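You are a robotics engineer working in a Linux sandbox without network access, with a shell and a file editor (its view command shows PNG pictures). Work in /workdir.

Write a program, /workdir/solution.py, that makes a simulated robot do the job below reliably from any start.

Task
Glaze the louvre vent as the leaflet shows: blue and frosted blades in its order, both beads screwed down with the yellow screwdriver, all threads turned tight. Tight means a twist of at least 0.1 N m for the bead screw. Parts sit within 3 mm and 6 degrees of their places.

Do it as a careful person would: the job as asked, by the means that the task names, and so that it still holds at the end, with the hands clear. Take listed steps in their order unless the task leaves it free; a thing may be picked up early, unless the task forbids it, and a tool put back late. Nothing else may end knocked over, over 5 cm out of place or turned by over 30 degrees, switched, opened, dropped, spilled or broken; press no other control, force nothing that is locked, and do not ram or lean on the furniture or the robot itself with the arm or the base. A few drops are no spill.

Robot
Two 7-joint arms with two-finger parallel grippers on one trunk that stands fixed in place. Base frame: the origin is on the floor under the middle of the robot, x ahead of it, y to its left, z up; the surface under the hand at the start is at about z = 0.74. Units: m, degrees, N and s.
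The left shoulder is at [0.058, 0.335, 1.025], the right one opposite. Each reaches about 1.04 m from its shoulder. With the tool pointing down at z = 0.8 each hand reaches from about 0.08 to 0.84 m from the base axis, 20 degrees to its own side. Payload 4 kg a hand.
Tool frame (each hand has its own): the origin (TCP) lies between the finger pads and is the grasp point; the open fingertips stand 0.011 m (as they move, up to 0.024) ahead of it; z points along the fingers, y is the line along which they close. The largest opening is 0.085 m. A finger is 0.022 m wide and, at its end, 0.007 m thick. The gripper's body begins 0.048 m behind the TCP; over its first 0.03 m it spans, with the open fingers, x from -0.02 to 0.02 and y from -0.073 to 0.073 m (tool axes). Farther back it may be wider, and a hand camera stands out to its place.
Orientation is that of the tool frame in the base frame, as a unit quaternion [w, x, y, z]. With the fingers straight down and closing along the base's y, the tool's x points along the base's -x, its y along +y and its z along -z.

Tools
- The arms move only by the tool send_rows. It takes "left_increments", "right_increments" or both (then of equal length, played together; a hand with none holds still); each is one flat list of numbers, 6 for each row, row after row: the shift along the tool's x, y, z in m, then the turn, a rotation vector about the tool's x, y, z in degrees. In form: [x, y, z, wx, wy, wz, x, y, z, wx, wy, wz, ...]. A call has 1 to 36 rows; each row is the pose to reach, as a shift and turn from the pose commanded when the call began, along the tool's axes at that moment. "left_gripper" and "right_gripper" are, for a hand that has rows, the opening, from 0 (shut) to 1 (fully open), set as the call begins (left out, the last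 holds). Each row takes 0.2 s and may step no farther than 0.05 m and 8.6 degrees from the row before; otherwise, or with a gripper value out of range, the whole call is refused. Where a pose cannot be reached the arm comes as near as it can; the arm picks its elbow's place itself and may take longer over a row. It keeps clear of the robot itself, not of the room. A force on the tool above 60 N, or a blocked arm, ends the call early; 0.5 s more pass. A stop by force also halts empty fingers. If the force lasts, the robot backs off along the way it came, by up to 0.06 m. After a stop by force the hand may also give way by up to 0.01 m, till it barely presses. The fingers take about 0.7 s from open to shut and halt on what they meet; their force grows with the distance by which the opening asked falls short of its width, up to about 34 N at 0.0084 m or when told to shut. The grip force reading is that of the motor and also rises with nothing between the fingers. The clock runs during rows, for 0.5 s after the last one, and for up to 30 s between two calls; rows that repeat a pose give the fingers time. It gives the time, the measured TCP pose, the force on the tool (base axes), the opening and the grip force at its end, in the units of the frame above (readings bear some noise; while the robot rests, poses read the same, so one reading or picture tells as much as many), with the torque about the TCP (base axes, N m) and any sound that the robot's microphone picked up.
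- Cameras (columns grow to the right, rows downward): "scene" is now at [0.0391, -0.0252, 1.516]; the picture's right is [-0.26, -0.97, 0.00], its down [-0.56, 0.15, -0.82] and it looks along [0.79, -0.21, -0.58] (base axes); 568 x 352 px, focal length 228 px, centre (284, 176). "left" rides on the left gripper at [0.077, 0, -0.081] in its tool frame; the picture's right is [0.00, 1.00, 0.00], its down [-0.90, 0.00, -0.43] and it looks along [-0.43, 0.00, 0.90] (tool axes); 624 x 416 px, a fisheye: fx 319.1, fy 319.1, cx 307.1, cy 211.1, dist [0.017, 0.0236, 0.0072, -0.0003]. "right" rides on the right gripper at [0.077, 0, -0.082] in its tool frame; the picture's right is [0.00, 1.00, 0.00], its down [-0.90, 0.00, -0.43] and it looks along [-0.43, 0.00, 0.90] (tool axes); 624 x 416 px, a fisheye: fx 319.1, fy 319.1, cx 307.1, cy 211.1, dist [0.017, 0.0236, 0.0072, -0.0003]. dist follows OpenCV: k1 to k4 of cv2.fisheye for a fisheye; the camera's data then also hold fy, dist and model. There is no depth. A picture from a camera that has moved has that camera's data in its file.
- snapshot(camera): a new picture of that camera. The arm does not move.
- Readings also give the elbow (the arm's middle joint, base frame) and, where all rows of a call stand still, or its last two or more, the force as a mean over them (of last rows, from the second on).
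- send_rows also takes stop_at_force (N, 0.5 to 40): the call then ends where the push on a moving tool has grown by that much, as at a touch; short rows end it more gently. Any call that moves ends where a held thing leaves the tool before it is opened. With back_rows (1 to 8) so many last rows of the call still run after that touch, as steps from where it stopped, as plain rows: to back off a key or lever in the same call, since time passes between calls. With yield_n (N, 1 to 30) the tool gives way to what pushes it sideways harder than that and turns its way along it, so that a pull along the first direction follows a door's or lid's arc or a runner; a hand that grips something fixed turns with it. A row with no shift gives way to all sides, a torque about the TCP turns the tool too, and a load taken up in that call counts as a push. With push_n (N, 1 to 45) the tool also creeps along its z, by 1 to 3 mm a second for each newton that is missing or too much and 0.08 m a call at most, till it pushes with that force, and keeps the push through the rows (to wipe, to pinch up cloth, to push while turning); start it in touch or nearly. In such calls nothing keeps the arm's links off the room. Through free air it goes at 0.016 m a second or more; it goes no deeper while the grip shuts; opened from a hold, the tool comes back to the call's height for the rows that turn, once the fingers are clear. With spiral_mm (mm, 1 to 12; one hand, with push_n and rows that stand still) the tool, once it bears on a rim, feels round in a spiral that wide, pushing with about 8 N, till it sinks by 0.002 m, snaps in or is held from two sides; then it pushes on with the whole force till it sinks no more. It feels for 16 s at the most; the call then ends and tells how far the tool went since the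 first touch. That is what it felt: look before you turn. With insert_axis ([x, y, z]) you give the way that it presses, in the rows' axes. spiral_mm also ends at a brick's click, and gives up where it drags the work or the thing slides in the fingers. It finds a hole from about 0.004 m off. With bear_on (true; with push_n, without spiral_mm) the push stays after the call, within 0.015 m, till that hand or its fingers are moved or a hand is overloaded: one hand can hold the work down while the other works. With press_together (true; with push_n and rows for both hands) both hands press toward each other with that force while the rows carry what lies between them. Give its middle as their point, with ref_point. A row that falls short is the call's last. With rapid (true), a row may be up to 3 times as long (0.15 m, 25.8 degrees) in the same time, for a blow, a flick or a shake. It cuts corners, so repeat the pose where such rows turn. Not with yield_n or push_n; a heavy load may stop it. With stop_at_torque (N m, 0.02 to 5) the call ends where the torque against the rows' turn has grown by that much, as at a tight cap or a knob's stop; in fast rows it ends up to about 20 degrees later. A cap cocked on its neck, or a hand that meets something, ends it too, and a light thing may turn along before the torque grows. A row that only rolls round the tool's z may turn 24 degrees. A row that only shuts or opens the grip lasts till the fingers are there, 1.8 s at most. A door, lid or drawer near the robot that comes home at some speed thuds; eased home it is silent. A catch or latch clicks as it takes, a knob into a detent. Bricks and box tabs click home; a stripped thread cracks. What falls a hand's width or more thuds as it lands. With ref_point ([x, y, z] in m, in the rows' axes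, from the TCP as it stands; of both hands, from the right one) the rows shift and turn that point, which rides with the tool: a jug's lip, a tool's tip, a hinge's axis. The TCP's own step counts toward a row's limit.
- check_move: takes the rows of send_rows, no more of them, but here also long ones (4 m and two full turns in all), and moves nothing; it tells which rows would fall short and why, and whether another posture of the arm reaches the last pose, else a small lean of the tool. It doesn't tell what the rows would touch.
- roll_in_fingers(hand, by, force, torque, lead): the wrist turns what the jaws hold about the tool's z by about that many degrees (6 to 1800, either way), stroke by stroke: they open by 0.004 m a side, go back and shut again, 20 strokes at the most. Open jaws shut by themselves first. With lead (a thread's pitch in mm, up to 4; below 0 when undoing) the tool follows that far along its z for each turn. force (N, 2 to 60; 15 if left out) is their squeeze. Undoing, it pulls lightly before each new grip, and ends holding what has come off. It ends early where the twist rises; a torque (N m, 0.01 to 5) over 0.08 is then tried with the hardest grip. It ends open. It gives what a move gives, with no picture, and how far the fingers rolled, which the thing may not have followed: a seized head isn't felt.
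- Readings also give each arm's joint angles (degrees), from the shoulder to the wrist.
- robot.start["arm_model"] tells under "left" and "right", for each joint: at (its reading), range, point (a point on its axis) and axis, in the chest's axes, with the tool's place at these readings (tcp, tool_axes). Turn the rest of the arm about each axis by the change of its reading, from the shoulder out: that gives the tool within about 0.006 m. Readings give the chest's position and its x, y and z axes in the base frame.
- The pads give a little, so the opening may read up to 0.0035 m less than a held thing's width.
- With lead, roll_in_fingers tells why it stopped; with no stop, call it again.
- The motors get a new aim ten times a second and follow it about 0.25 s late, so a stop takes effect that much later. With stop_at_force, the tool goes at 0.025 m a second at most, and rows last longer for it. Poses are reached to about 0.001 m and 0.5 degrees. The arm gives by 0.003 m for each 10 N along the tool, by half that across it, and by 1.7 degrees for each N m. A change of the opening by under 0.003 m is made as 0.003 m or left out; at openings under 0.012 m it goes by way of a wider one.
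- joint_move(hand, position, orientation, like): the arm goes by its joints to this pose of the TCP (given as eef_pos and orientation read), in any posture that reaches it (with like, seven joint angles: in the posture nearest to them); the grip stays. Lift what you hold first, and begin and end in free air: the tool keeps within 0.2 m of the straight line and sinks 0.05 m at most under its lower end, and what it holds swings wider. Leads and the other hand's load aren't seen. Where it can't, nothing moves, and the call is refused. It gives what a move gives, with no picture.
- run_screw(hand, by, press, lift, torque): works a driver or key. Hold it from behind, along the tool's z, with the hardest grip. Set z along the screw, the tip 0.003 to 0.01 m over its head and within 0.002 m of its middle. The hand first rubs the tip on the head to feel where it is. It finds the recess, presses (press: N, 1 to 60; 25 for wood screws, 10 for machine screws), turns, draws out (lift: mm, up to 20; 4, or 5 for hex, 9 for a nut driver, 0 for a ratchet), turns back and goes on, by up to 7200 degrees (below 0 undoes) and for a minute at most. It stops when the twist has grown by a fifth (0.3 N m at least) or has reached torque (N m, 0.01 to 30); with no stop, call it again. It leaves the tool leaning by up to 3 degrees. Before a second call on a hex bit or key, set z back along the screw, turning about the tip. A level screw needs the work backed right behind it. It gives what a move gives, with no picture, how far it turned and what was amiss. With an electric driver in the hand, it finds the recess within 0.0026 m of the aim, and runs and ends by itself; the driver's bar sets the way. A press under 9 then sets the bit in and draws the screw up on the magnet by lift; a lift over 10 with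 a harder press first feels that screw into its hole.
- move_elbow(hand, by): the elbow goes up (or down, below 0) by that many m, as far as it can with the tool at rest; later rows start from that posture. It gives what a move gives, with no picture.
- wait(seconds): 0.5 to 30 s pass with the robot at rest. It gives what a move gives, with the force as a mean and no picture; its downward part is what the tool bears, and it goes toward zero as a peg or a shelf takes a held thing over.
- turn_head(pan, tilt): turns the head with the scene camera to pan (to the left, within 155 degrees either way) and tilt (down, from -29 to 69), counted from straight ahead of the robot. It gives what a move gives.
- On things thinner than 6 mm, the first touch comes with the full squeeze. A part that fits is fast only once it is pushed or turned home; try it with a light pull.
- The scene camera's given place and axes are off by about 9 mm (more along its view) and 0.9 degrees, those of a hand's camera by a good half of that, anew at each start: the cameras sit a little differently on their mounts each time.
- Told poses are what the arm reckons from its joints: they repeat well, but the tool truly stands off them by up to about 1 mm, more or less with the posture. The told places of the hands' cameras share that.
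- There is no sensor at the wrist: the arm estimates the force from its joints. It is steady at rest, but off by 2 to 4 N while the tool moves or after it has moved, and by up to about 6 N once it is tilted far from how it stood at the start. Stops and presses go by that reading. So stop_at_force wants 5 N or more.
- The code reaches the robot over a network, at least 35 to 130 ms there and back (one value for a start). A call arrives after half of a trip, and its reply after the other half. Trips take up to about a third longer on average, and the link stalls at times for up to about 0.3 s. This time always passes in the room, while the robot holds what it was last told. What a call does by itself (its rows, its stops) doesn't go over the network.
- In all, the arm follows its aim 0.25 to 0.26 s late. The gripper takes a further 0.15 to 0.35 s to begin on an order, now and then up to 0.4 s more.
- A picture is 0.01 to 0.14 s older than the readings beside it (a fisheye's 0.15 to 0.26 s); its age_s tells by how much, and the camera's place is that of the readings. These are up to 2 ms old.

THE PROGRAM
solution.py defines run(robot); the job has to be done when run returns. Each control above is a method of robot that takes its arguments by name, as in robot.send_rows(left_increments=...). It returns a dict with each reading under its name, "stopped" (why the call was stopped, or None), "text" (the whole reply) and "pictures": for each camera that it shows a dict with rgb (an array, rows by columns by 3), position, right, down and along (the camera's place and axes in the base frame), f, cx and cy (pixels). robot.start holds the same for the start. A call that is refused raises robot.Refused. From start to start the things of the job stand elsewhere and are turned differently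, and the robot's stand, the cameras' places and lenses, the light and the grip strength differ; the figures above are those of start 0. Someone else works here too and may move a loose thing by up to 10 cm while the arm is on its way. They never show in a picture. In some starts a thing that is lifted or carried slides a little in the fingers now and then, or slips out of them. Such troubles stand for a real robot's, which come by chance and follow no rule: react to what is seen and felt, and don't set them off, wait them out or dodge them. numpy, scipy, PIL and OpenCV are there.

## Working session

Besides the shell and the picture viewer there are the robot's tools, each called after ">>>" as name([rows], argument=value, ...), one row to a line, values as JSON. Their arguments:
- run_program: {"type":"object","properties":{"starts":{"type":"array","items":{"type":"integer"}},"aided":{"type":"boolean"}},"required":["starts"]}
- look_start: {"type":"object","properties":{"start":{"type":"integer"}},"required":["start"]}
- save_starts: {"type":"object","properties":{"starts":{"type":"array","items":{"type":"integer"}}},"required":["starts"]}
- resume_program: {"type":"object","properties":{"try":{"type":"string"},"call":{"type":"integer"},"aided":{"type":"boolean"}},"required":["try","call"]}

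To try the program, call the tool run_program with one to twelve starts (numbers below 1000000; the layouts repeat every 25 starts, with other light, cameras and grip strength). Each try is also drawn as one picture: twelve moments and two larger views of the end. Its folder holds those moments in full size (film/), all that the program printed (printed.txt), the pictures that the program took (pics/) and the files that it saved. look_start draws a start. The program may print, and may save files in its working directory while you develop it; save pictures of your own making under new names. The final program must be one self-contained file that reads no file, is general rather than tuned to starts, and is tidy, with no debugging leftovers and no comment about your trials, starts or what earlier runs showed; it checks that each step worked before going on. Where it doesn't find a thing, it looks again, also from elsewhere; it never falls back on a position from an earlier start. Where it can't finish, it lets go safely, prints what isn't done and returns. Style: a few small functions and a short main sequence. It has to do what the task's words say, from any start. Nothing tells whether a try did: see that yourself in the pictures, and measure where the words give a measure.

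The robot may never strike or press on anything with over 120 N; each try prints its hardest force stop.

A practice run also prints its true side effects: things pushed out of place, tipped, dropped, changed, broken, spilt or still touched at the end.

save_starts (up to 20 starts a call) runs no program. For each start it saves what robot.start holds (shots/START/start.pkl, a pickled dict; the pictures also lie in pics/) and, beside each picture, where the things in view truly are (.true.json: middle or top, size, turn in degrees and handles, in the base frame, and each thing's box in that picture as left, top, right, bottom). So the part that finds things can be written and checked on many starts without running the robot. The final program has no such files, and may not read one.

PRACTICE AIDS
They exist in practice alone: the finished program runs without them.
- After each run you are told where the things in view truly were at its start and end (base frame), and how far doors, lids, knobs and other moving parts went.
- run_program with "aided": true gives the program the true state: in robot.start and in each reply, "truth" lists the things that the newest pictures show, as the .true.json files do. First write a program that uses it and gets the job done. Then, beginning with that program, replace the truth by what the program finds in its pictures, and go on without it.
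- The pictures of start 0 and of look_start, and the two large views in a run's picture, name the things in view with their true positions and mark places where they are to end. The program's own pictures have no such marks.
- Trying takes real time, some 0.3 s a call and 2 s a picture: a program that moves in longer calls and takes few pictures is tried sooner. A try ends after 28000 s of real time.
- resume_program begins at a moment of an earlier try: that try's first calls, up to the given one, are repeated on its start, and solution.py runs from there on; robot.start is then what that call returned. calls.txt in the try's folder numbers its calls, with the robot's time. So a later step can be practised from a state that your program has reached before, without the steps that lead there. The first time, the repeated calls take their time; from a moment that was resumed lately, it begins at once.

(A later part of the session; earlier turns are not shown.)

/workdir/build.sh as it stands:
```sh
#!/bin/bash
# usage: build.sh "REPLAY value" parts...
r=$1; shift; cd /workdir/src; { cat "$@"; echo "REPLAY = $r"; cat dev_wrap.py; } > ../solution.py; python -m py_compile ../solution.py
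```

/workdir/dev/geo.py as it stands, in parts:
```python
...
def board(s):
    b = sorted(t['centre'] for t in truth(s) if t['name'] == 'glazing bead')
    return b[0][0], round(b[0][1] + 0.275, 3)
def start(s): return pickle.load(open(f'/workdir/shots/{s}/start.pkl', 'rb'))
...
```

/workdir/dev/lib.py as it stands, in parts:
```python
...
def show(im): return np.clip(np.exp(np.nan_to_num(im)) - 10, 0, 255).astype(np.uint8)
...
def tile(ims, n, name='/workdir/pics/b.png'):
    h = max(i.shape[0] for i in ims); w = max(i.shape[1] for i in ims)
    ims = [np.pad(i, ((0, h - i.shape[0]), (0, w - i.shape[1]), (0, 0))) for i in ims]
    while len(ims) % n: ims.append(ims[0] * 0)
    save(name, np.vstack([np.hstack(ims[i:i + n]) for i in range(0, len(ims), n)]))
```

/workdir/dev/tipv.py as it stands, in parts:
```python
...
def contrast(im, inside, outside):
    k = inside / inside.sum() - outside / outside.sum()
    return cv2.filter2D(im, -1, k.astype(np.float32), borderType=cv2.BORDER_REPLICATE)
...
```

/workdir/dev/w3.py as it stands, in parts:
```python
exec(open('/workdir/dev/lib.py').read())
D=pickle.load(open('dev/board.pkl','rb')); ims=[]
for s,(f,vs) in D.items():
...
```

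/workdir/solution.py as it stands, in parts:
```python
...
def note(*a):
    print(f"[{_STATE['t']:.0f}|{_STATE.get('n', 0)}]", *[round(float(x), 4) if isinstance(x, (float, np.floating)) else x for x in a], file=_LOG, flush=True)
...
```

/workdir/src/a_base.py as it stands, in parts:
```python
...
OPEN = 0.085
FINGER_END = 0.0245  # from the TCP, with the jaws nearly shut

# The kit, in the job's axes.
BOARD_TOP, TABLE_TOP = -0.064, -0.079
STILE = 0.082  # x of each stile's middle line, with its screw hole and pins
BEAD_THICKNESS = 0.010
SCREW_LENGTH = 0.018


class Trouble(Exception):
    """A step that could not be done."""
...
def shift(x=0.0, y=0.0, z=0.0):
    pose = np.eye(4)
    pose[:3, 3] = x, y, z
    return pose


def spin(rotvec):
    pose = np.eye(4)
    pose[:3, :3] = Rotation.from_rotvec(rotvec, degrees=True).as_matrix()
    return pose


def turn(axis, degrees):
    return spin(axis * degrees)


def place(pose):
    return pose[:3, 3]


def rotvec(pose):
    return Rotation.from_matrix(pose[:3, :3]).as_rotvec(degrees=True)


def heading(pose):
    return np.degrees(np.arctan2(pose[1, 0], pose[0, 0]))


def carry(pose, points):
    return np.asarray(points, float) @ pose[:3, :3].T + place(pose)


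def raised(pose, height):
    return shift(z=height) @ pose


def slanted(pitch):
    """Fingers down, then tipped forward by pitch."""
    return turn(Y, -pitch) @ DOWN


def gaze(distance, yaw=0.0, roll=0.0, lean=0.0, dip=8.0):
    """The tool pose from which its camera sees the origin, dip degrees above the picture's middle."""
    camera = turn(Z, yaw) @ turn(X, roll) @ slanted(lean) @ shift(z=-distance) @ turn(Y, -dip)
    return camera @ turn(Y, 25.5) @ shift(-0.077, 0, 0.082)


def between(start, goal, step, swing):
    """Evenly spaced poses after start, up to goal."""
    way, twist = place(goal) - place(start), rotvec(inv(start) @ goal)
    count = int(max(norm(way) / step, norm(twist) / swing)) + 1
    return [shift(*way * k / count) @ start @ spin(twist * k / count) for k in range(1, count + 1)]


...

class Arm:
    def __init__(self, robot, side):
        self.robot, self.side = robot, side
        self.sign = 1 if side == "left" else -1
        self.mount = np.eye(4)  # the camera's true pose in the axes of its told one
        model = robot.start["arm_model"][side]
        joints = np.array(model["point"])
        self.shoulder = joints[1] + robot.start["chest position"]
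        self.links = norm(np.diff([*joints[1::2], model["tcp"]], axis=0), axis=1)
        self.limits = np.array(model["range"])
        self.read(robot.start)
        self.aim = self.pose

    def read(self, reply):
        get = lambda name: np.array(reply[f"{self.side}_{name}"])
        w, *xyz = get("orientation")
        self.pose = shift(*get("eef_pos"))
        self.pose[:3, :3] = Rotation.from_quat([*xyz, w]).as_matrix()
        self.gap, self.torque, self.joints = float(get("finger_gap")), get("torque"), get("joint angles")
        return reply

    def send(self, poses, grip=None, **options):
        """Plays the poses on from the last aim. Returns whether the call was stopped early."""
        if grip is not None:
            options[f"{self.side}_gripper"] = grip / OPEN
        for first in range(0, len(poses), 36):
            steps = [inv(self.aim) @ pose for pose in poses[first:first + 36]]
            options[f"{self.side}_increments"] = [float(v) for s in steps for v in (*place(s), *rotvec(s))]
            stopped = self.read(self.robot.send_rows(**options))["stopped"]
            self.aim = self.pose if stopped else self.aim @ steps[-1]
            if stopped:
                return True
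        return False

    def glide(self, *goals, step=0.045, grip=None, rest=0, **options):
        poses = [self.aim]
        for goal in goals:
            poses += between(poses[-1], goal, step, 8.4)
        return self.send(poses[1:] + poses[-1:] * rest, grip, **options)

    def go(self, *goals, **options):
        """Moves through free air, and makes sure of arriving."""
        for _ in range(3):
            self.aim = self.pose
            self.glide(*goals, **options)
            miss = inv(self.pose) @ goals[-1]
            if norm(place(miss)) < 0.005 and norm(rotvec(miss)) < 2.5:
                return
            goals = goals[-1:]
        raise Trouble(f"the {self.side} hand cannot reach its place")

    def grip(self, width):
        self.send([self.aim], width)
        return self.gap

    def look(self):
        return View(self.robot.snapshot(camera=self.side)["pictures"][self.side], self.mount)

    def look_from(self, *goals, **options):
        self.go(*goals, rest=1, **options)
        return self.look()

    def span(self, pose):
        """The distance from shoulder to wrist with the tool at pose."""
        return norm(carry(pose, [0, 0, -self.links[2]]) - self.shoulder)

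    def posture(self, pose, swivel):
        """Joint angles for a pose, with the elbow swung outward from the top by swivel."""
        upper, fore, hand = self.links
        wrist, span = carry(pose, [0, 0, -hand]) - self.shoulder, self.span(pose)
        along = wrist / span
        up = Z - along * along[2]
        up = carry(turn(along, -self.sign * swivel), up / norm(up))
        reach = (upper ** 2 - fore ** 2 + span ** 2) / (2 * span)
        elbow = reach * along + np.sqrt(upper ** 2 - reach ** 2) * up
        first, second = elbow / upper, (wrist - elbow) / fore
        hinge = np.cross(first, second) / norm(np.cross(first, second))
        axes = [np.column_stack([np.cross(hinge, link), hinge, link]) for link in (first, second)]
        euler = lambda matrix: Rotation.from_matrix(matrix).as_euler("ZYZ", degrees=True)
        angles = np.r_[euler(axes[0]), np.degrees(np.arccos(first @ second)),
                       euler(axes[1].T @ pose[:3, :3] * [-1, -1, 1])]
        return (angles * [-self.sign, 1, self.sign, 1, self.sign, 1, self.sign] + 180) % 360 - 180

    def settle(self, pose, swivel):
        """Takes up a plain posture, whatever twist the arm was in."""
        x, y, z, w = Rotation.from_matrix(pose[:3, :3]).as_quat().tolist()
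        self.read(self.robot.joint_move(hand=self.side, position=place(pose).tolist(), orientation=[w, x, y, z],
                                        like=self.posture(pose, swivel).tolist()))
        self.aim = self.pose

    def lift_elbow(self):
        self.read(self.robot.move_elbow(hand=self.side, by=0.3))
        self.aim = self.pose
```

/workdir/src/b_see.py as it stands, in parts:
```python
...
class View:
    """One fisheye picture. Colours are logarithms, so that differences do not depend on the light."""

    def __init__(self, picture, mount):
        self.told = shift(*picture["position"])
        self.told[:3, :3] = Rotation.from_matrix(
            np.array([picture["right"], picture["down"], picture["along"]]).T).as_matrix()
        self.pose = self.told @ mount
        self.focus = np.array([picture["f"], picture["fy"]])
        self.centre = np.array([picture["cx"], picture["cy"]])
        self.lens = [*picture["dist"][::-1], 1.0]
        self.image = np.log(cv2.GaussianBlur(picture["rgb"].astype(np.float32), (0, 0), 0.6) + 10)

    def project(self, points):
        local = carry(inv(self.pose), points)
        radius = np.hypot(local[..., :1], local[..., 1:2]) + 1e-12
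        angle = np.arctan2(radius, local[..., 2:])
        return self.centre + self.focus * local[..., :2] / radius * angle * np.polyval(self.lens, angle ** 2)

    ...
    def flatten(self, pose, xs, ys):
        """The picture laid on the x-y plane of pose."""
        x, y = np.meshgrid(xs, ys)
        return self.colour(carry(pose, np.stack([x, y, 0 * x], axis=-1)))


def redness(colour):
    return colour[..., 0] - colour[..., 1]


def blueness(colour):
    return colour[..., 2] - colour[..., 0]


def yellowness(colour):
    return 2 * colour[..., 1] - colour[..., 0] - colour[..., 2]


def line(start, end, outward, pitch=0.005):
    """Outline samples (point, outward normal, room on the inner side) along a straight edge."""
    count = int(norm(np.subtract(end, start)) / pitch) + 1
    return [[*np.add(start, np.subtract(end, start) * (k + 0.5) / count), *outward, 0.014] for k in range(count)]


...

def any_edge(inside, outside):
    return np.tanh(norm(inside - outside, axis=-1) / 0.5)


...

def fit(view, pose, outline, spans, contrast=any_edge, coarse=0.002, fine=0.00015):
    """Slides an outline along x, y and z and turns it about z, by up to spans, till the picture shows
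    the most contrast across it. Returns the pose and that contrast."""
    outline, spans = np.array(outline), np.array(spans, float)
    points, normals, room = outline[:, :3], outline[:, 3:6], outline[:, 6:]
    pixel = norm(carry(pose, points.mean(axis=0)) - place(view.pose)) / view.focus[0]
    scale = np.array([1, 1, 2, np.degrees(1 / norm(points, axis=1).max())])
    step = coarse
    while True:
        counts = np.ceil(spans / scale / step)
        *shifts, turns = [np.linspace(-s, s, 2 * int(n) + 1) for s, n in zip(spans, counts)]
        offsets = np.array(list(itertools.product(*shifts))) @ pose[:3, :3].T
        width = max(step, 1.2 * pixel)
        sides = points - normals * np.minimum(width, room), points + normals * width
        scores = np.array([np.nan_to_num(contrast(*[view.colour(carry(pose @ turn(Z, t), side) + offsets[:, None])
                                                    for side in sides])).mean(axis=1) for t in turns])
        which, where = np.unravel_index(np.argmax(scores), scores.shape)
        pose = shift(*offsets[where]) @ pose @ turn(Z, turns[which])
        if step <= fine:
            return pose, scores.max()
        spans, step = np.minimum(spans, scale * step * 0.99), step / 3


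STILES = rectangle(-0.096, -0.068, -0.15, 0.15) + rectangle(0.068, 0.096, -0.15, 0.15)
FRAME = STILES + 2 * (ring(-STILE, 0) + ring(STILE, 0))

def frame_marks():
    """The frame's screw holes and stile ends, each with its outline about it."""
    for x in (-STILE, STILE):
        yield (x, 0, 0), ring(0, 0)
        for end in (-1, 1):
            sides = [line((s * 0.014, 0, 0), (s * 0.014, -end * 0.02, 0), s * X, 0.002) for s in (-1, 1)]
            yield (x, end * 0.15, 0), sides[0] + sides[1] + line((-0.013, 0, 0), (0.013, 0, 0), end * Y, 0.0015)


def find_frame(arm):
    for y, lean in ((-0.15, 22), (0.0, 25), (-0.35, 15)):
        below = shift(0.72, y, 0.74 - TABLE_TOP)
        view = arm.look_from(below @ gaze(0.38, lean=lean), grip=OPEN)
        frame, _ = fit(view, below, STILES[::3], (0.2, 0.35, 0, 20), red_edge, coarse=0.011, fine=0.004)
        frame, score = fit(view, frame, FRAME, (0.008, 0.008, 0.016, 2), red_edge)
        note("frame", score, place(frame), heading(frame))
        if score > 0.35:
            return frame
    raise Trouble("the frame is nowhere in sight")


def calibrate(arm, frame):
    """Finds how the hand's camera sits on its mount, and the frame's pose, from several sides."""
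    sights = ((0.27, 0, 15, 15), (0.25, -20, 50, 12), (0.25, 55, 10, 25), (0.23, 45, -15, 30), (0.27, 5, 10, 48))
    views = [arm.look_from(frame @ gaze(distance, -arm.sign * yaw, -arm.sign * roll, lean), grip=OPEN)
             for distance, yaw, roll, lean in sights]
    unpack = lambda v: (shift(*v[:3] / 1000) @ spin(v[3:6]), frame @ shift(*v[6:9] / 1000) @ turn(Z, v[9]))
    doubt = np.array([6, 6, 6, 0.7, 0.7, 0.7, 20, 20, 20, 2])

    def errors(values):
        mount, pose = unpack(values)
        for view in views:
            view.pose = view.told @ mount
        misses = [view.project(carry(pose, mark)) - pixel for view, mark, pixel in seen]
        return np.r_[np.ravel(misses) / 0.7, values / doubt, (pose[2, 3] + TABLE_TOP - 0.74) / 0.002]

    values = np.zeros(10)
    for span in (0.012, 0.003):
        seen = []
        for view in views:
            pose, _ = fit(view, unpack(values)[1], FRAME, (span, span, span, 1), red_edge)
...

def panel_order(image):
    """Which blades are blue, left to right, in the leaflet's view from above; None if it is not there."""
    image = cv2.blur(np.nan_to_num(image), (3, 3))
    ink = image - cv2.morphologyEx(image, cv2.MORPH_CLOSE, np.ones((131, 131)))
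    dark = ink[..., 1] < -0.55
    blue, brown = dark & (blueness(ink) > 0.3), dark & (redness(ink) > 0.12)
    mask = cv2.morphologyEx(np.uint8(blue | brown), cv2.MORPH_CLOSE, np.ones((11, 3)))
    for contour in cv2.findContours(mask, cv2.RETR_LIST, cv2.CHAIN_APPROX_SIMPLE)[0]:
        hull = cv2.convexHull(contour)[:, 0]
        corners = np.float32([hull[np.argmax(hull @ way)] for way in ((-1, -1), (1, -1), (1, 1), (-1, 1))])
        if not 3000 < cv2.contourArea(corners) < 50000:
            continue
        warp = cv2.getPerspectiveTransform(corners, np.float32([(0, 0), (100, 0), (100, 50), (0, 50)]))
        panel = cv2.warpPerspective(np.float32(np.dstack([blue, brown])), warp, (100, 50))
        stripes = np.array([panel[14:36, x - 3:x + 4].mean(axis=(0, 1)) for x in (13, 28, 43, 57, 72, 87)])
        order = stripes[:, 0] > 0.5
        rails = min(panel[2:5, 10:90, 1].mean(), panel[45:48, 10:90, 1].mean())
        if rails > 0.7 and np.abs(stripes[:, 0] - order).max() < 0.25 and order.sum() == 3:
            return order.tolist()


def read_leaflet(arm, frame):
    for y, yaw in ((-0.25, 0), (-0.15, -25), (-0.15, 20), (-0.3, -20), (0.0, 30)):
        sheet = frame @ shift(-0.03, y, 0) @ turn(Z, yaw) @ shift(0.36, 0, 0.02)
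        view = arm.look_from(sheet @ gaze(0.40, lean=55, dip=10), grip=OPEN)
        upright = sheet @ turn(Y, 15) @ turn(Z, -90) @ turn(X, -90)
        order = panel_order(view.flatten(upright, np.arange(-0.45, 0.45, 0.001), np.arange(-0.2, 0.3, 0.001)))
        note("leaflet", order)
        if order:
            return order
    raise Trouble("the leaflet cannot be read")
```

View /workdir/pics/b.png

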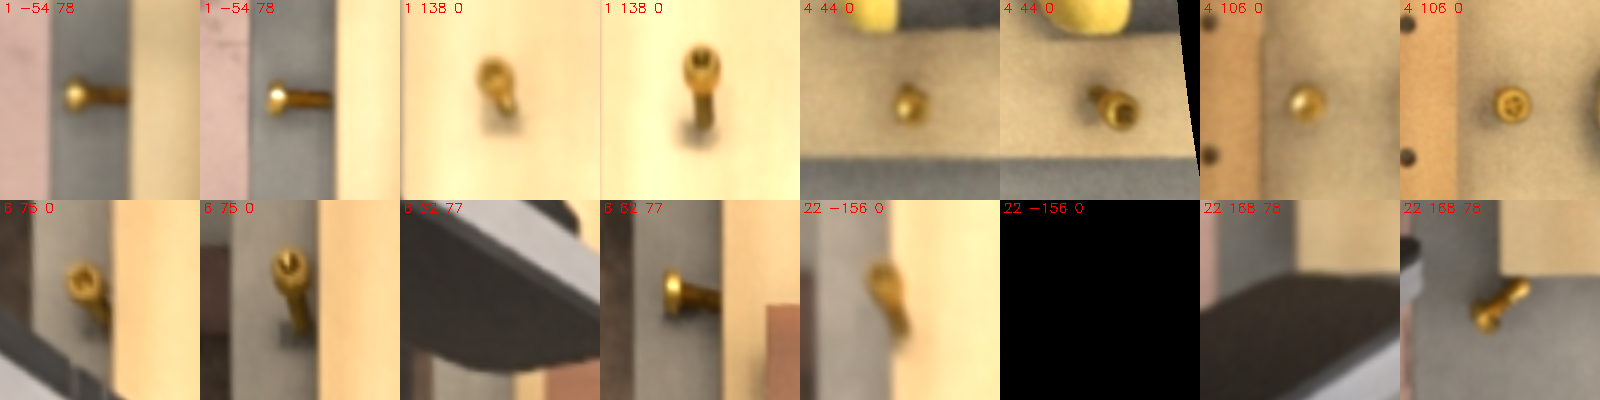

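```bash
cd /workdir && cut -c1-110 runs/016_start0/printed.txt | sed -n 2,22p; cut -c1-210 runs/015_start0/printed.txt | sed -n '1,9p;18,24p'; cat > dev/w4.py <<'EOF'
exec(open('/workdir/dev/lib.py').read())
D=pickle.load(open('dev/board.pkl','rb')); ims=[]
for s in (6,4):
    f,vs=D[s]; v=View.__new__(View); v.__dict__=vs[0]
    xs=np.arange(-0.1,0.14,0.00025); im=show(v.flatten(f@shift(0,-0.36,-0.049),xs,np.arange(-0.025,0.025,0.00025))+0.2).copy()
    for x in range(-100,140,10): cv2.line(im,((x+100)*4,0),((x+100)*4,8),(255,0,0)); cv2.putText(im,str(x),((x+100)*4-12,20),0,0.33,(0,0,255))
    for y in range(-20,21,5): cv2.line(im,(0,100+y*4),(8,100+y*4),(255,0,0))
    ims.append(im)
tile(ims,1)
EOF
python dev/w4.py
```

```text
0 (-0.1,-1.2,-4.6 F6 Tz0.05 ez0.07)
    (2.5,0.3,-4.5 F6 Tz-0.28 ez0.15) [(0.825, [139.0])] []
    (1.8,-0.6,-4.8 F4 Tz-0.04 ez0.24) [(0.825, [116.0])] []
    (1.0,-0.6,-4.7 F4 Tz-0.36 ez0.01) [(0.825, [91.0])] []
    (0.0,-0.9,-4.8 F5 Tz0.18 ez0.00) [(0.825, [67.0])] []
1 (0.6,1.9,-1.8 F6 Tz0.15 ez0.09)
    (2.8,1.1,-2.3 F8 Tz-0.17 ez0.15) [(0.824, [46.0])] []
    (2.1,-0.0,-2.3 F8 Tz-0.36 ez0.31) [(0.824, [24.0])] []
    (1.5,-0.7,-2.1 F6 Tz-0.39 ez-0.15) [(0.824, [-1.0])] []
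    (-0.8,-0.1,-4.6 F6 Tz0.00 ez0.06) [(0.824, [-24.0])] []
2 (0.4,-0.7,-4.9 F4 Tz-0.10 ez-0.17)
    (2.3,-0.1,-4.9 F6 Tz-0.13 ez0.04) [(0.824, [-41.0])] []
    (1.5,-1.1,-4.7 F5 Tz-0.39 ez-0.11) [(0.824, [-65.0])] []
    (0.2,-1.7,-4.9 F6 Tz-0.27 ez0.09) [(0.824, [-89.0])] []
    (-0.5,-1.5,-4.8 F6 Tz-0.23 ez-0.18) [(0.824, [-113.0])] []
3 (1.0,0.3,-4.5 F4 Tz0.19 ez0.10)
    (1.8,0.2,-4.3 F4 Tz-0.20 ez0.14) [(0.824, [-131.0])] []
    (0.9,-0.6,-4.5 F6 Tz-0.21 ez0.16) [(0.824, [-153.0])] []
    (-0.3,-1.1,-4.4 F6 Tz0.10 ez0.58) [(0.824, [-176.0])] []
    (-0.8,0.3,-4.2 F7 Tz0.56 ez1.15) [(0.824, [161.0])] []
4 (-0.1,0.5,-4.5 F6 Tz0.14 ez0.02)
[y30 H10.4 d0.0,6.6 inn0.2,1.5]
[y0 H9.4 d-0.6,7.4 inn-0.2,0.9]
[A H9.2 d-2.0,3.6 inn-2.4,-0.3]
[B H9.2 d-0.4,4.8 inn-0.6,0.4] [-156.4945   -1.5325   22.8196  801.9009  -50.7928  835.8305    0.1507    0.0212   -0.0296]
0 t150 (0.4,-0.4,-2.1 F5 Tz-0.13 ez-0.21)(-0.6,-0.7,-3.2 F6 Tz-0.15 ez0.09)[A0 H9.2 d-0.2,4.0 inn0.1,1.1][B0 H8.8 d0.6,5.2 inn0.9,1.6] [-155.9   -1.8   22.5  801.9  -50.7  835.6]
1 t160 (0.4,-0.5,-3.2 F8 Tz-0.22 ez-0.14)(-0.7,-1.1,-3.6 F7 Tz-0.20 ez-0.17)[A1 H9.0 d-0.2,3.6 inn-0.3,0.2][B1 H8.6 d0.8,5.4 inn0.6,2.1] [-155.3   -2.4   22.   801.7  -50.8  835.5]
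2 t169 (0.4,1.9,-0.4 F10 Tz-0.13 ez0.04)(-0.9,-1.0,-3.9 F6 Tz0.05 ez-0.25)[A2 H8.8 d-0.4,5.0 inn-0.1,1.8][B2 H8.8 d1.8,4.2 inn2.1,0.7] [-154.6   -3.2   21.7  801.9  -50.6  835.2]
3 t179 (0.7,-0.6,-3.9 F6 Tz0.06 ez0.22)(-0.3,-1.5,-3.9 F7 Tz-0.23 ez-0.01)[A3 H8.6 d-0.6,4.4 inn-0.0,0.9][B3 H8.4 d1.4,5.0 inn1.4,1.2] [-154.1   -3.9   21.2  801.9  -50.6  835. ]
4 t189 (0.1,1.0,-0.9 F9 Tz-0.06 ez0.16)(-0.7,-1.7,-4.1 F6 Tz-0.21 ez-0.16)[A4 H8.4 d-0.6,4.2 inn-0.5,0.7][B4 H8.0 d1.4,4.8 inn1.3,1.4] [-153.5   -4.9   21.   801.8  -50.6  834.8]
13 t278 (0.2,-0.7,-4.5 F6 Tz-0.10 ez0.02)(-2.0,-1.0,-4.8 F5 Tz-0.20 ez-0.00)[A13 H7.0 d-0.4,4.8 inn-1.0,0.9][B13 H6.8 d1.4,4.2 inn1.0,0.9] [-148.6  -10.9   21.9  801.7  -50.4  833.2]
14 t289 (0.3,1.1,-1.8 F7 Tz-0.03 ez-0.08)(0.3,-1.0,-2.3 F6 Tz-0.21 ez-0.23)[A14 H7.0 d-1.6,5.8 inn-1.6,2.2][B14 H6.6 d0.6,5.0 inn0.3,1.2] [-147.9  -10.8   23.5  801.6  -50.4  832.9]
15 t299 (-0.3,0.3,-1.9 F7 Tz0.16 ez0.03)(-0.4,-0.9,-3.7 F8 Tz-0.37 ez0.00)[A15 H6.6 d0.2,5.4 inn-0.1,1.1][B15 H6.8 d0.8,4.8 inn0.3,1.1] [-147.4  -10.5   23.6  801.6  -50.4  832.8]
16 t309 (0.5,-0.7,-3.8 F6 Tz0.07 ez-0.03)(-0.9,-1.0,-4.9 F5 Tz-0.14 ez-0.27)[A16 H6.4 d-0.6,5.4 inn-0.5,1.8][B16 H6.6 d2.0,4.6 inn1.5,0.6] [-146.8  -11.    23.7  801.6  -50.4  832.5]
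17 t320 (-0.5,-0.0,-1.8 F7 Tz0.06 ez-0.26)(-0.9,-0.5,-3.7 F7 Tz-0.15 ez-0.36)[A17 H6.4 d0.2,5.2 inn-0.2,1.8][B17 H6.6 d0.6,5.4 inn1.1,0.9] [-146.1  -11.1   23.8  801.6  -50.3  832.3]
18 t330 (-0.5,-0.2,-1.8 F7 Tz0.08 ez0.13)(-0.6,-0.3,-3.6 F6 Tz-0.15 ez-0.02)[A18 H6.6 d0.8,5.4 inn0.1,1.0][B18 H6.6 d0.4,4.4 inn0.2,0.5] [-145.8  -10.6   23.8  801.6  -50.3  832.2]
19 t341 (-0.2,0.6,-1.8 F7 Tz0.17 ez0.04)(-0.7,-0.1,-4.0 F5 Tz0.01 ez-0.10)[A19 H6.6 d0.4,6.0 inn-0.2,1.7][B19 H6.6 d0.8,4.4 inn0.3,1.1] [-145.2  -10.1   24.2  801.6  -50.3  832. ]
```

View /workdir/pics/b.png

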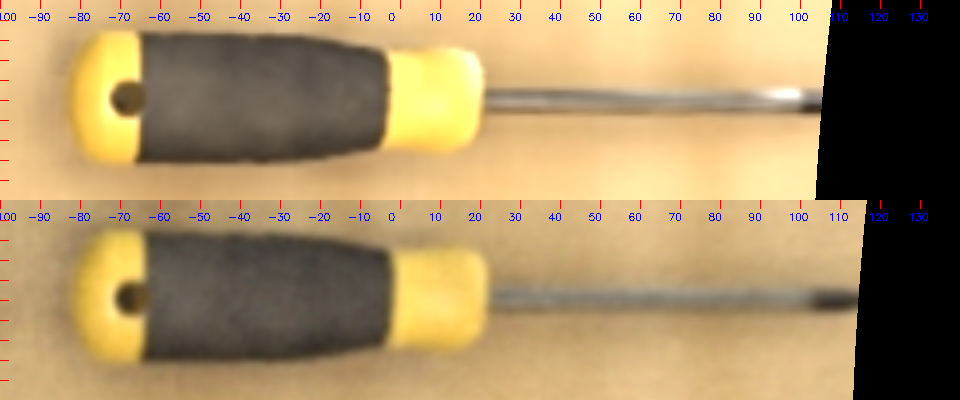

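```bash
cd /workdir && cp -r src dev/src_old && python - <<'EOF'
s=open('src/a_base.py').read()
head=s[:s.index('class Arm:')]
head=head.replace('''BEAD_THICKNESS = 0.010
SCREW_LENGTH = 0.018
''','''FAR, NEAR = 1, -1  # the sides of the frame
BEAD_TOP = 0.010
SCREW_LENGTH = 0.018
''').replace('''def carry(pose''','''def bearing(way):
    return np.degrees(np.arctan2(way[1], way[0]))


def carry(pose''').replace('''def heading(pose):
    return np.degrees(np.arctan2(pose[1, 0], pose[0, 0]))


''','')
arm='''class Arm:
    """One arm with its camera. It counts poses from origin, which becomes the job's axes."""

    def __init__(self, robot, side):
        self.robot, self.side = robot, side
        self.sign = 1 if side == "left" else -1
        self.origin = np.eye(4)
        self.mount = np.eye(4)  # the camera's true pose in the axes of its told one
        model = robot.start["arm_model"][side]
        joints = np.array(model["point"])
        self.shoulder = joints[1] + robot.start["chest position"]
        self.links = norm(np.diff([*joints[1::2], model["tcp"]], axis=0), axis=1)
        self.read(robot.start)
        self.aim, self.opening = self.pose, OPEN

    def read(self, reply):
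        get = lambda name: np.array(reply[f"{self.side}_{name}"])
        w, *xyz = get("orientation")
        self.pose = inv(self.origin) @ shift(*get("eef_pos")) @ spin(Rotation.from_quat([*xyz, w]).as_rotvec(True))
        self.gap, self.torque, self.joints = float(get("finger_gap")), get("torque"), get("joint angles")
        return reply

    def rebase(self, frame):
        self.origin, self.shoulder = self.origin @ frame, carry(inv(frame), self.shoulder)
        self.pose, self.aim = inv(frame) @ self.pose, inv(frame) @ self.aim

    def send(self, poses, grip=None, **options):
        """Plays the poses on from the last aim. Returns why the call was stopped, if it was."""
        if grip is not None:
            self.opening, options[f"{self.side}_gripper"] = grip, grip / OPEN
        for first in range(0, len(poses), 36):
            steps = [inv(self.aim) @ pose for pose in poses[first:first + 36]]
            options[f"{self.side}_increments"] = [float(v) for s in steps for v in (*place(s), *rotvec(s))]
            stopped = self.read(self.robot.send_rows(**options))["stopped"]
            self.aim = self.pose if stopped else self.aim @ steps[-1]
            if stopped:
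                return stopped

    def glide(self, *goals, step=0.045, grip=None, rest=0, **options):
        poses = [self.aim]
        for goal in goals:
            poses += between(poses[-1], goal, step, 8.4)
        return self.send(poses[1:] + poses[-1:] * rest, grip, **options)

    def go(self, *goals, **options):
        """Moves through free air, and makes sure of arriving."""
        for _ in range(3):
            self.aim = self.pose
            stopped = self.glide(*goals, **options)
            if stopped:
                raise Trouble(stopped)
            miss, goals = inv(self.pose) @ goals[-1], goals[-1:]
            if norm(place(miss)) < 0.005 and norm(rotvec(miss)) < 2.5:
                return
            note("MISS", self.side, place(miss), rotvec(miss), self.joints)
        raise Trouble(f"the {self.side} hand cannot reach its place")

    def grip(self, width):
        self.send([self.aim], width)

    def expect(self, thing, width):
        """Makes sure that the shut jaws hold something of that width."""
        if abs(self.gap - width) > 0.0025:
            note("GAP", self.gap)
            raise Trouble(f"the {self.side} hand does not hold the {thing}")

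    def look(self):
        picture = self.robot.snapshot(camera=self.side)["pictures"][self.side]
        return View(picture, self.origin, self.mount)

    def look_from(self, *goals, **options):
        self.go(*goals, rest=1, **options)
        return self.look()

    def reach(self, pose):
        """From the shoulder to the wrist, with the tool at pose."""
        return carry(pose, [0, 0, -self.links[2]]) - self.shoulder

    def posture(self, pose, swivel):
        """Joint angles for a pose, with the elbow swung outward from the top by swivel."""
        upper, fore, _ = self.links
        wrist = self.origin[:3, :3] @ self.reach(pose)
        along = wrist / norm(wrist)
        up = Z - along * along[2]
        up = carry(turn(along, -self.sign * swivel), up / norm(up))
        ahead = (upper ** 2 - fore ** 2 + wrist @ wrist) / (2 * norm(wrist))
        elbow = ahead * along + np.sqrt(upper ** 2 - ahead ** 2) * up
        first, second = elbow / upper, (wrist - elbow) / fore
        hinge = np.cross(first, second) / norm(np.cross(first, second))
        axes = [np.column_stack([np.cross(hinge, link), hinge, link]) for link in (first, second)]
        euler = lambda matrix: Rotation.from_matrix(matrix).as_euler("ZYZ", degrees=True)
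        angles = np.r_[euler(axes[0]), np.degrees(np.arccos(first @ second)),
                       euler(axes[1].T @ (self.origin @ pose)[:3, :3] * [-1, -1, 1])]
        return (angles * [-self.sign, 1, self.sign, 1, self.sign, 1, self.sign] + 180) % 360 - 180

    def settle(self, pose, swivel):
        """Takes up a plain posture, whatever twist the arm was in."""
        goal = self.origin @ pose
        x, y, z, w = Rotation.from_matrix(goal[:3, :3]).as_quat().tolist()
        try:
            self.read(self.robot.joint_move(hand=self.side, position=place(goal).tolist(), orientation=[w, x, y, z],
                                            like=self.posture(pose, swivel).tolist()))
        except self.robot.Refused:
            self.go(pose)
        self.aim = self.pose

    def lift_elbow(self):
        self.read(self.robot.move_elbow(hand=self.side, by=0.3))
        self.aim = self.pose

    def park(self):
        self.go(shift(-0.12, 0.3 * self.sign, 0.2) @ slanted(30))


'''
open('src/a_base.py','w').write(head+arm)

s=open('src/b_see.py').read()
s=s.replace('''    def __init__(self, picture, mount):
        self.told = shift(*picture["position"])
        self.told[:3, :3] = Rotation.from_matrix(
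            np.array([picture["right"], picture["down"], picture["along"]]).T).as_matrix()
''','''    def __init__(self, picture, origin, mount):
        axes = Rotation.from_matrix(np.transpose([picture["right"], picture["down"], picture["along"]]))
        self.told = inv(origin) @ shift(*picture["position"]) @ spin(axes.as_rotvec(True))
''')
a=s.index('def line('); b=s.index('def any_edge')
s=s[:a]+'''def line(start, end, outward, room, pitch=0.005):
    """Outline samples (point, outward normal, room to either side) along a straight edge."""
    count = int(norm(np.subtract(end, start)) / pitch) + 1
    return [[*np.add(start, np.subtract(end, start) * (k + 0.5) / count), *outward, room] for k in range(count)]


def hole(x, y, z=0.0, radius=0.0027):
    angles = np.linspace(0, 2 * np.pi, 12, endpoint=False)
    return [[x + radius * c, y + radius * s, z, -c, -s, 0, radius] for c, s in zip(np.cos(angles), np.sin(angles))]


def rectangle(x, y, length, width, z=0.0):
    """The outline of a rectangle about (x, y); its short sides are sampled more densely."""
    (x0, x1), (y0, y1) = (x - length / 2, x + length / 2), (y - width / 2, y + width / 2)
    room = min(length, width) / 2
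    along, across = np.clip([length / 14, width / 14], 0.0008, 0.005)
    return (line((x0, y0, z), (x0, y1, z), -X, room, across) + line((x1, y0, z), (x1, y1, z), X, room, across)
            + line((x0, y0, z), (x1, y0, z), -Y, room, along) + line((x0, y1, z), (x1, y1, z), Y, room, along))


'''+s[b:]
s=s.replace('''def fit(view''','''def glass_edge(inside, outside):
    return np.tanh((blueness(inside) - blueness(outside)) / 0.5)


def edge_of(colour):
    """The contrast across the edge of a thing of that colour."""
    return lambda inside, outside: (0.5 * any_edge(inside, outside)
                                    + any_edge(outside, colour) - any_edge(inside, colour))


def fit(view''')
s=s.replace('''        width = max(step, 1.2 * pixel)
        sides = points - normals * np.minimum(width, room), points + normals * width
''','''        width = np.minimum(max(step, 1.2 * pixel), room)
        sides = points - normals * width, points + normals * width
''')
a=s.index('STILES = '); b=s.index('def frame_marks')
s=s[:a]+'''def cylinder(radius, top, bottom):
    angles = np.linspace(0, 2 * np.pi, 20, endpoint=False)
    return np.array([[radius * np.cos(a), radius * np.sin(a), z] for a in angles for z in (top, bottom)])


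def brass(image, grain):
    """How much yellower than its surroundings each pixel is, from 0 to 1."""
    yellow = np.nan_to_num(yellowness(image))
    ground = cv2.morphologyEx(cv2.GaussianBlur(yellow, (0, 0), 0.0007 / grain), cv2.MORPH_OPEN,
                              np.ones((int(0.008 / grain) * 2 + 1,) * 2))
    return np.clip((yellow - ground - 0.05) / 0.4, 0, 1)


def locate(views, plane, parts, turns, reach, feature=brass, hidden=(), grain=0.00025, rim=0.002):
    """Slides the silhouette of some convex parts, turned in each of the given ways, over the x-y plane
    till the feature is strongest within it and weakest on a rim round it. Returns pose and contrast.
    Hidden parts count neither way."""
    half = int((max(norm(part, axis=1).max() for part in parts) * 1.2 + 2 * rim) / grain)
    slide = int(reach / grain)
    steps = np.arange(-half - slide, half + slide + 1) * grain
    images = [np.float32(feature(view.flatten(plane, steps, steps), grain)) for view in views]
    disc = cv2.getStructuringElement(cv2.MORPH_ELLIPSE, (int(rim / grain) * 2 + 1,) * 2)

    def silhouette(view, pose, shapes):
        eye, mask = place(inv(plane) @ view.pose), np.zeros((2 * half + 1,) * 2, np.uint8)
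        for points in (carry(pose, shape) for shape in shapes):
            flat = eye[:2] + (points[:, :2] - eye[:2]) * eye[2] / (eye[2] - points[:, 2:])
            cv2.fillConvexPoly(mask, cv2.convexHull(np.int32((flat / grain + half) * 8)), 1, shift=3)
        return mask

    def scores(view, image, pose):
        inside = silhouette(view, pose, parts)
        around = cv2.dilate(inside, disc) > inside | silhouette(view, pose, hidden)
        return cv2.matchTemplate(image, np.float32(inside / inside.sum() - around / around.sum()), cv2.TM_CCORR)

    maps = np.array([np.mean([scores(*seen, pose) for seen in zip(views, images)], axis=0) for pose in turns])
    which, row, column = np.unravel_index(np.argmax(maps), maps.shape)
    return plane @ shift((column - slide) * grain, (row - slide) * grain) @ turns[which], maps.max()


# ---------------------------------------------------------------- frame and leaflet

def stile(side, top=0.0):
    return rectangle(side * STILE, 0, 0.028, 0.3, top) + 2 * hole(side * STILE, 0, top)


FRAME = stile(NEAR) + stile(FAR)


'''+s[b:]
a=s.index('def frame_marks'); b=s.index('def panel_order')
s=s[:a]+'''def frame_marks():
    """The frame's screw holes and stile ends, each with its outline about it."""
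    for x in (-STILE, STILE):
        yield (x, 0, 0), hole(0, 0)
        for end in (-1, 1):
            sides = [line((s * 0.014, 0, 0), (s * 0.014, -end * 0.02, 0), s * X, 0.01, 0.002) for s in (-1, 1)]
            yield (x, end * 0.15, 0), sides[0] + sides[1] + line((-0.013, 0, 0), (0.013, 0, 0), end * Y, 0.01, 0.0015)


def find_frame(arm, middle, outline=FRAME):
    for y, lean in ((-0.15, 22), (0.0, 25), (-0.35, 15)):
        below = middle @ shift(y=y)
        view = arm.look_from(below @ gaze(0.38, lean=lean), grip=OPEN)
        frame, _ = fit(view, below, outline[::3], (0.2, 0.35, 0, 20), red_edge, coarse=0.011, fine=0.004)
        frame, score = fit(view, frame, outline, (0.008, 0.008, 0.016, 2), red_edge)
        note("frame", score, place(frame), bearing(frame[:, 0]))
        if score > 0.35:
            return frame
    raise Trouble("the frame is nowhere in sight")


def calibrate(arm):
    """Finds how the hand's camera sits on its mount, and the frame's pose, from several sides."""
    sights = ((0.27, 0, 15, 15), (0.25, -20, 50, 12), (0.25, 55, 10, 25), (0.23, 45, -15, 30), (0.27, 5, 10, 48))
    views = [arm.look_from(gaze(distance, -arm.sign * yaw, -arm.sign * roll, lean), grip=OPEN)
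             for distance, yaw, roll, lean in sights]
    unpack = lambda v: (shift(*v[:3] / 1000) @ spin(v[3:6]), shift(*v[6:9] / 1000) @ turn(Z, v[9]))
    doubt = np.array([6, 6, 6, 0.7, 0.7, 0.7, 20, 20, 20, 2])

    def errors(values):
        mount, frame = unpack(values)
        for view in views:
            view.pose = view.told @ mount
        misses = [view.project(carry(frame, mark)) - pixel for view, mark, pixel in seen]
        table = carry(arm.origin @ frame, Z * TABLE_TOP)[2]
        return np.r_[np.ravel(misses) / 0.7, values / doubt, (table - TABLE_HEIGHT) / 0.002]

    values = np.zeros(10)
    for span in (0.012, 0.003):
        seen = []
        for view in views:
            frame, _ = fit(view, unpack(values)[1], FRAME, (span, span, span, 1), red_edge)
            for mark, outline in frame_marks():
                spot, score = fit(view, frame @ shift(*mark), outline, (0.003, 0.003, 0, 0), coarse=0.001)
                if score > 0.3:
                    seen.append((view, mark, view.project(place(spot))))
        if len(seen) < 12:
            raise Trouble(f"the {arm.side} camera does not see the frame clearly")
        values = least_squares(errors, values, loss="cauchy").x
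        miss = np.median(np.abs(errors(values)[:-11]))
    if miss > 2:
        raise Trouble(f"the {arm.side} camera's views of the frame disagree")
    arm.mount, frame = unpack(values)
    arm.rebase(frame)
    note("calibrate", arm.side, len(seen), miss, values, place(arm.origin), bearing(arm.origin[:, 0]))


'''+s[b:]
s=s.replace('def read_leaflet(arm, frame):','def read_leaflet(arm):').replace('sheet = frame @ shift(-0.03','sheet = shift(-0.03')
open('src/b_see.py','w').write(s)
s=open('src/a_base.py').read()
s=s.replace('''FINGER_END = 0.0245  # from the TCP, with the jaws nearly shut
''','''FINGER_CORNER = np.array([-0.011, 0, 0.0245])  # from the TCP, with the jaws nearly shut
TABLE_HEIGHT = 0.74
''')
open('src/a_base.py','w').write(s)
EOF
cat > src/c_blades.py <<'EOF'
# ---------------------------------------------------------------- blades
# A blade's axes: x along it, y from its top edge to its bottom edge, z through the glass.

BLADE, BLADE_EDGE, GLASS = rectangle(0, 0, 0.15, 0.07), rectangle(0, 0, 0.15, 0.005), 0.005
PINCH = shift(y=-0.033) @ turn(X, 90) @ slanted(20)  # the tool on a blade's top edge
RACK = shift(-0.025, 0.3, 0.006)
SWAP = shift(-0.09, 0, 0.13)


def slot(number):
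    return shift(0, 0.1 - 0.04 * number, -0.0297) @ turn(X, -50)


def blades_in_rack(view, blue):
    """The top edges of that colour."""
    for y in np.linspace(-0.09, 0.09, 6):
        edge = view.flatten(RACK @ shift(y=y), np.arange(-0.06, 0.06, 0.002), np.arange(-0.004, 0.0041, 0.001))
        green = np.minimum(-redness(edge), edge[..., 1] - edge[..., 2]) > 0.04
        share = (blueness(edge) > 0.3 if blue else green).mean(axis=1).max()
        note("rack", y, blue, share)
        if share > 0.5:
            yield RACK @ shift(y=y)


def find_blade(left, blue):
    for lean in (28, 12, 40):
        for edge in blades_in_rack(left.look_from(RACK @ gaze(0.25, lean=lean), grip=0.02), blue):
            view = left.look_from(raised(edge, 0.07) @ slanted(20))
            edge, score = fit(view, edge, BLADE_EDGE, (0.03, 0.01, 0, 3), glass_edge)
            note("edge", score, place(edge), bearing(edge[:, 0]), left.joints)
            if score > 0.4:
                return edge @ shift(z=-0.035) @ turn(X, -90)
    raise Trouble(f"no {'blue' if blue else 'frosted'} blade is in sight")


def fetch_blade(left, right, blue):
    """The left hand draws a blade from the rack and passes it to the right one, which can lean as the slots do."""
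    grasp = find_blade(left, blue) @ PINCH
    left.go(raised(grasp, 0.02))
    left.glide(grasp, step=0.01)
    left.grip(0)
    left.expect("blade", GLASS)
    right.go(SWAP @ shift(y=-0.06) @ PINCH, grip=0.03)
    left.glide(raised(grasp, 0.1), step=0.025)
    left.go(SWAP @ turn(X, 180) @ PINCH)
    left.expect("blade", GLASS)
    right.go(SWAP @ PINCH, step=0.02)
    right.grip(0)
    right.expect("blade", GLASS)
    left.grip(0.03)
    left.go(SWAP @ shift(y=0.07) @ turn(X, 180) @ PINCH)


def measure_blade(view, right, held):
    """Corrects the blade's pose in the right hand by how it stands to the frame. Also returns its colour."""
    guess = right.pose @ held @ shift(z=GLASS / 2)
    colour = np.median(view.flatten(guess, np.linspace(-0.05, 0.05, 21), np.linspace(0, 0.015, 4)), axis=(0, 1))
    face, _ = fit(view, guess, BLADE, (0.024, 0.02, 0, 12), edge_of(colour), coarse=0.003, fine=0.001)
    face, score = fit(view, face, BLADE, (0.0015, 0.0015, 0.004, 0.8), edge_of(colour), coarse=0.0007)
    frame, frame_score = fit(view, np.eye(4), FRAME, (0.004, 0.003, 0.003, 0.6), red_edge, coarse=0.001)
    slid = inv(guess) @ shift(x=-frame[0, 3]) @ face
    note("blade", score, frame_score, place(slid), bearing(slid[:, 0]), place(frame), bearing(frame[:, 0]), colour)
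    if score < 0.4 or frame_score < 0.2:
        raise Trouble("the blade and the frame cannot be made out")
    return held @ shift(*place(slid)[:2]) @ turn(Z, bearing(slid[:, 0])), colour


def slide_home(right, seat, held):
    """Pushes the blade down its slots. Returns whether it got to their end."""
    right.glide(seat @ shift(y=-0.08) @ inv(held), step=0.02)
    for _ in range(3):
        right.glide(seat @ shift(y=0.002) @ inv(held), step=0.005, stop_at_force=8)
        short = -place(inv(seat) @ right.pose @ held)[1]
        note("short", short, right.torque, right.joints)
        if not 0.003 < short < 0.055:
            break
    return short <= 0.003


def fit_blade(left, right, number, blue):
    fetch_blade(left, right, blue)
    seat, held = slot(number), inv(PINCH)
    ready = seat @ shift(y=-0.1)
    right.go(ready @ inv(held))
    left.go(shift(*place(ready)) @ gaze(0.2, roll=-60, dip=5), grip=OPEN)
    left.lift_elbow()
    for bias in (0, 0.001, -0.001, 0.002, -0.002):
        right.expect("blade", GLASS)
        held, colour = measure_blade(left.look(), right, held)
        if slide_home(right, shift(x=bias) @ seat, held):
            break
        right.glide(ready @ inv(held), step=0.02, rest=1)
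    else:
        raise Trouble(f"blade {number + 1} does not go into its slots")
    right.grip(0.014)
    right.glide(seat @ shift(y=-0.07) @ inv(held), step=0.02)
    top = line((-0.06, -0.035, GLASS / 2), (0.06, -0.035, GLASS / 2), -Y, 0.01)
    seen, score = fit(left.look(), seat, top, (0, 0.015, 0, 0), edge_of(colour))
    note("seated", score, place(inv(seat) @ seen), left.joints)
    if score < 0.3 or norm(place(inv(seat) @ seen)) > 0.004 or (blueness(colour) > 0.25) != blue:
        raise Trouble(f"blade {number + 1} does not sit as the leaflet shows")


EOF
cat > src/d_beads.py <<'EOF'
# ---------------------------------------------------------------- beads
# A bead's axes: at the middle of its top face, x along it.

BEAD_WIDTH = 0.028
BEAD = rectangle(0, 0, 0.3, BEAD_WIDTH) + hole(-0.11, 0) + hole(0, 0) + hole(0.11, 0)
CLASP = shift(-0.0625, 0, 0.018) @ slanted(25)  # the tool on a bead


def bead_seat(side, roll=0.0):
    """The bead on its stile, or rolled toward the robot on its near edge."""
    edge = BEAD_WIDTH / 2 * np.sin(np.radians(roll))
    return shift(side * STILE, 0, edge) @ turn(Y, -roll) @ shift(z=BEAD_TOP) @ turn(Z, 90)


def find_bead(right):
    for x, y, lean in ((-0.025, -0.27, 12), (-0.05, -0.35, 25), (0.02, -0.22, 18)):
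        view = right.look_from(shift(x, y, BOARD_TOP) @ gaze(0.36, lean=lean), grip=OPEN)
        for lane in np.arange(-0.2, -0.45, -0.06):
            bead = shift(-0.025, lane, -0.048)
            bead, _ = fit(view, bead, BEAD[::3], (0.12, 0.03, 0, 24), red_edge, coarse=0.009, fine=0.003)
            bead, score = fit(view, bead, BEAD, (0.008, 0.003, 0.012, 1), red_edge)
            note("bead", lane, score, place(bead), bearing(bead[:, 0]))
            if score > 0.5:
                return bead
    raise Trouble("no bead is in sight")


def pick_bead(right):
    bead = find_bead(right)
    view = right.look_from(raised(bead @ CLASP, 0.07), grip=0.045)
    bead, score = fit(view, bead, BEAD, (0.008, 0.008, 0.004, 1.5), red_edge)
    note("bead near", score, place(bead), bearing(bead[:, 0]), right.joints)
    if score < 0.45:
        raise Trouble("the bead is no longer where it was")
    right.go(raised(bead @ CLASP, 0.025))
    right.glide(bead @ CLASP, step=0.008)
    right.grip(0)
    right.expect("bead", BEAD_WIDTH)
    right.glide(raised(bead @ CLASP, 0.13), step=0.025)


def measure_bead(right, tops):
    """Holds the bead over the frame and looks at both. Returns its pose in the hand."""
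    view = right.look_from(shift(-0.01, 0, 0.12) @ turn(Y, -20) @ turn(Z, 90) @ CLASP)
    right.expect("bead", BEAD_WIDTH)
    guess = right.pose @ inv(CLASP)
    fits = [fit(view, guess @ shift(-0.0625) @ turn(Y, pitch) @ shift(0.0625), BEAD, (0.02, 0.001, 0.005, 0), red_edge)
            for pitch in range(-12, 13, 2)]
    bead, score = max(fits, key=lambda found: found[1])
    frame, frame_score = fit(view, np.eye(4), stile(NEAR, tops[0]) + stile(FAR, tops[1]), (0.005, 0.005, 0.002, 1), red_edge)
    note("bead held", score, frame_score, place(inv(guess) @ bead), rotvec(inv(guess) @ bead), place(frame), bearing(frame[:, 0]), np.round([f[1] for f in fits], 2))
    if score < 0.3 or frame_score < 0.3:
        raise Trouble("the bead and the frame cannot be made out")
    held = inv(right.pose) @ bead
    held[1, 3] = 0
    right.rebase(frame)
    return held


def check_bead(view, side):
    """The bead's pose, if it lies flat on its pins."""
    seen, score = fit(view, bead_seat(side), BEAD, (0.008, 0.008, 0.012, 2), red_edge)
    off = inv(bead_seat(side)) @ seen
    note("bead seat", side, score, place(off), bearing(off[:, 0]))
    if score < 0.3 or norm(place(off)) > 0.0035 or abs(bearing(off[:, 0])) > 1.2:
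        raise Trouble("a bead does not lie on its pins")
    return seen


def fit_bead(right, side):
    pick_bead(right)
    held = measure_bead(right, (0, BEAD_TOP if side == NEAR else 0))
    roll = next((r for r in range(0, 30, 2) if norm(right.reach(raised(bead_seat(side, r) @ inv(held), 0.02))) < 0.72), 30)
    for dx, dy in ((0, 0), (0.0015, 0), (-0.0015, 0), (0, 0.002), (0, -0.002)):
        goal = shift(dx, dy) @ bead_seat(side, roll) @ inv(held)
        right.go(raised(goal, 0.016), step=0.03)
        right.glide(raised(goal, -0.002), step=0.003, stop_at_force=6)
        note("bead down", roll, place(right.pose) - place(goal), right.torque, right.joints)
        if right.pose[2, 3] < goal[2, 3] + 0.0025:
            break
    else:
        raise Trouble("a bead does not go onto its pins")
    right.grip(0.04)
    right.glide(right.aim @ shift(z=-0.04), step=0.02)
    check_bead(right.look_from(shift(side * STILE) @ gaze(0.24, yaw=90, lean=0, roll=0) if 0 else shift(side * STILE) @ turn(Y, -28) @ gaze(0.24, yaw=90), grip=OPEN), side)
    right.go(shift(-0.12, -0.25, 0.2) @ slanted(30))
    right.lift_elbow()


EOF
sed -i 's|shift(side \* STILE) @ gaze(0.24, yaw=90, lean=0, roll=0) if 0 else ||' src/d_beads.py
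cat > src/t_main.py <<'EOF'
def run(robot):
    left, right = Arm(robot, "left"), Arm(robot, "right")
    left.settle(shift(0.56, 0.2, 1.04) @ slanted(30), -35)
    right.settle(shift(0.56, -0.22, 1.06) @ slanted(35), 30)
    frame = find_frame(right, shift(0.72, 0, TABLE_HEIGHT - TABLE_TOP))
    left.rebase(frame); right.rebase(frame)
    left.park()
    calibrate(right)
    order = read_leaflet(right)
    right.park()
    calibrate(left)
    left.settle(RACK @ gaze(0.25, lean=28), -35)
    right.lift_elbow()
    for number, blue in enumerate(order):
        fit_blade(left, right, number, blue)
    left.park()
    right.park(); right.lift_elbow()
    for side in (FAR, NEAR):
        fit_bead(right, side)
    for x, y in ((-0.13, -0.13), (-0.11, -0.38)):
        right.look_from(shift(x, y, BOARD_TOP) @ gaze(0.22, lean=8), grip=OPEN)
    right.look_from(shift(0.0, -0.36, BOARD_TOP) @ gaze(0.3, lean=10), grip=OPEN)
EOF
./build.sh None a_base.py b_see.py c_blades.py d_beads.py t_main.py && wc solution.py
```

```text
  706  3923 32191 solution.py
```

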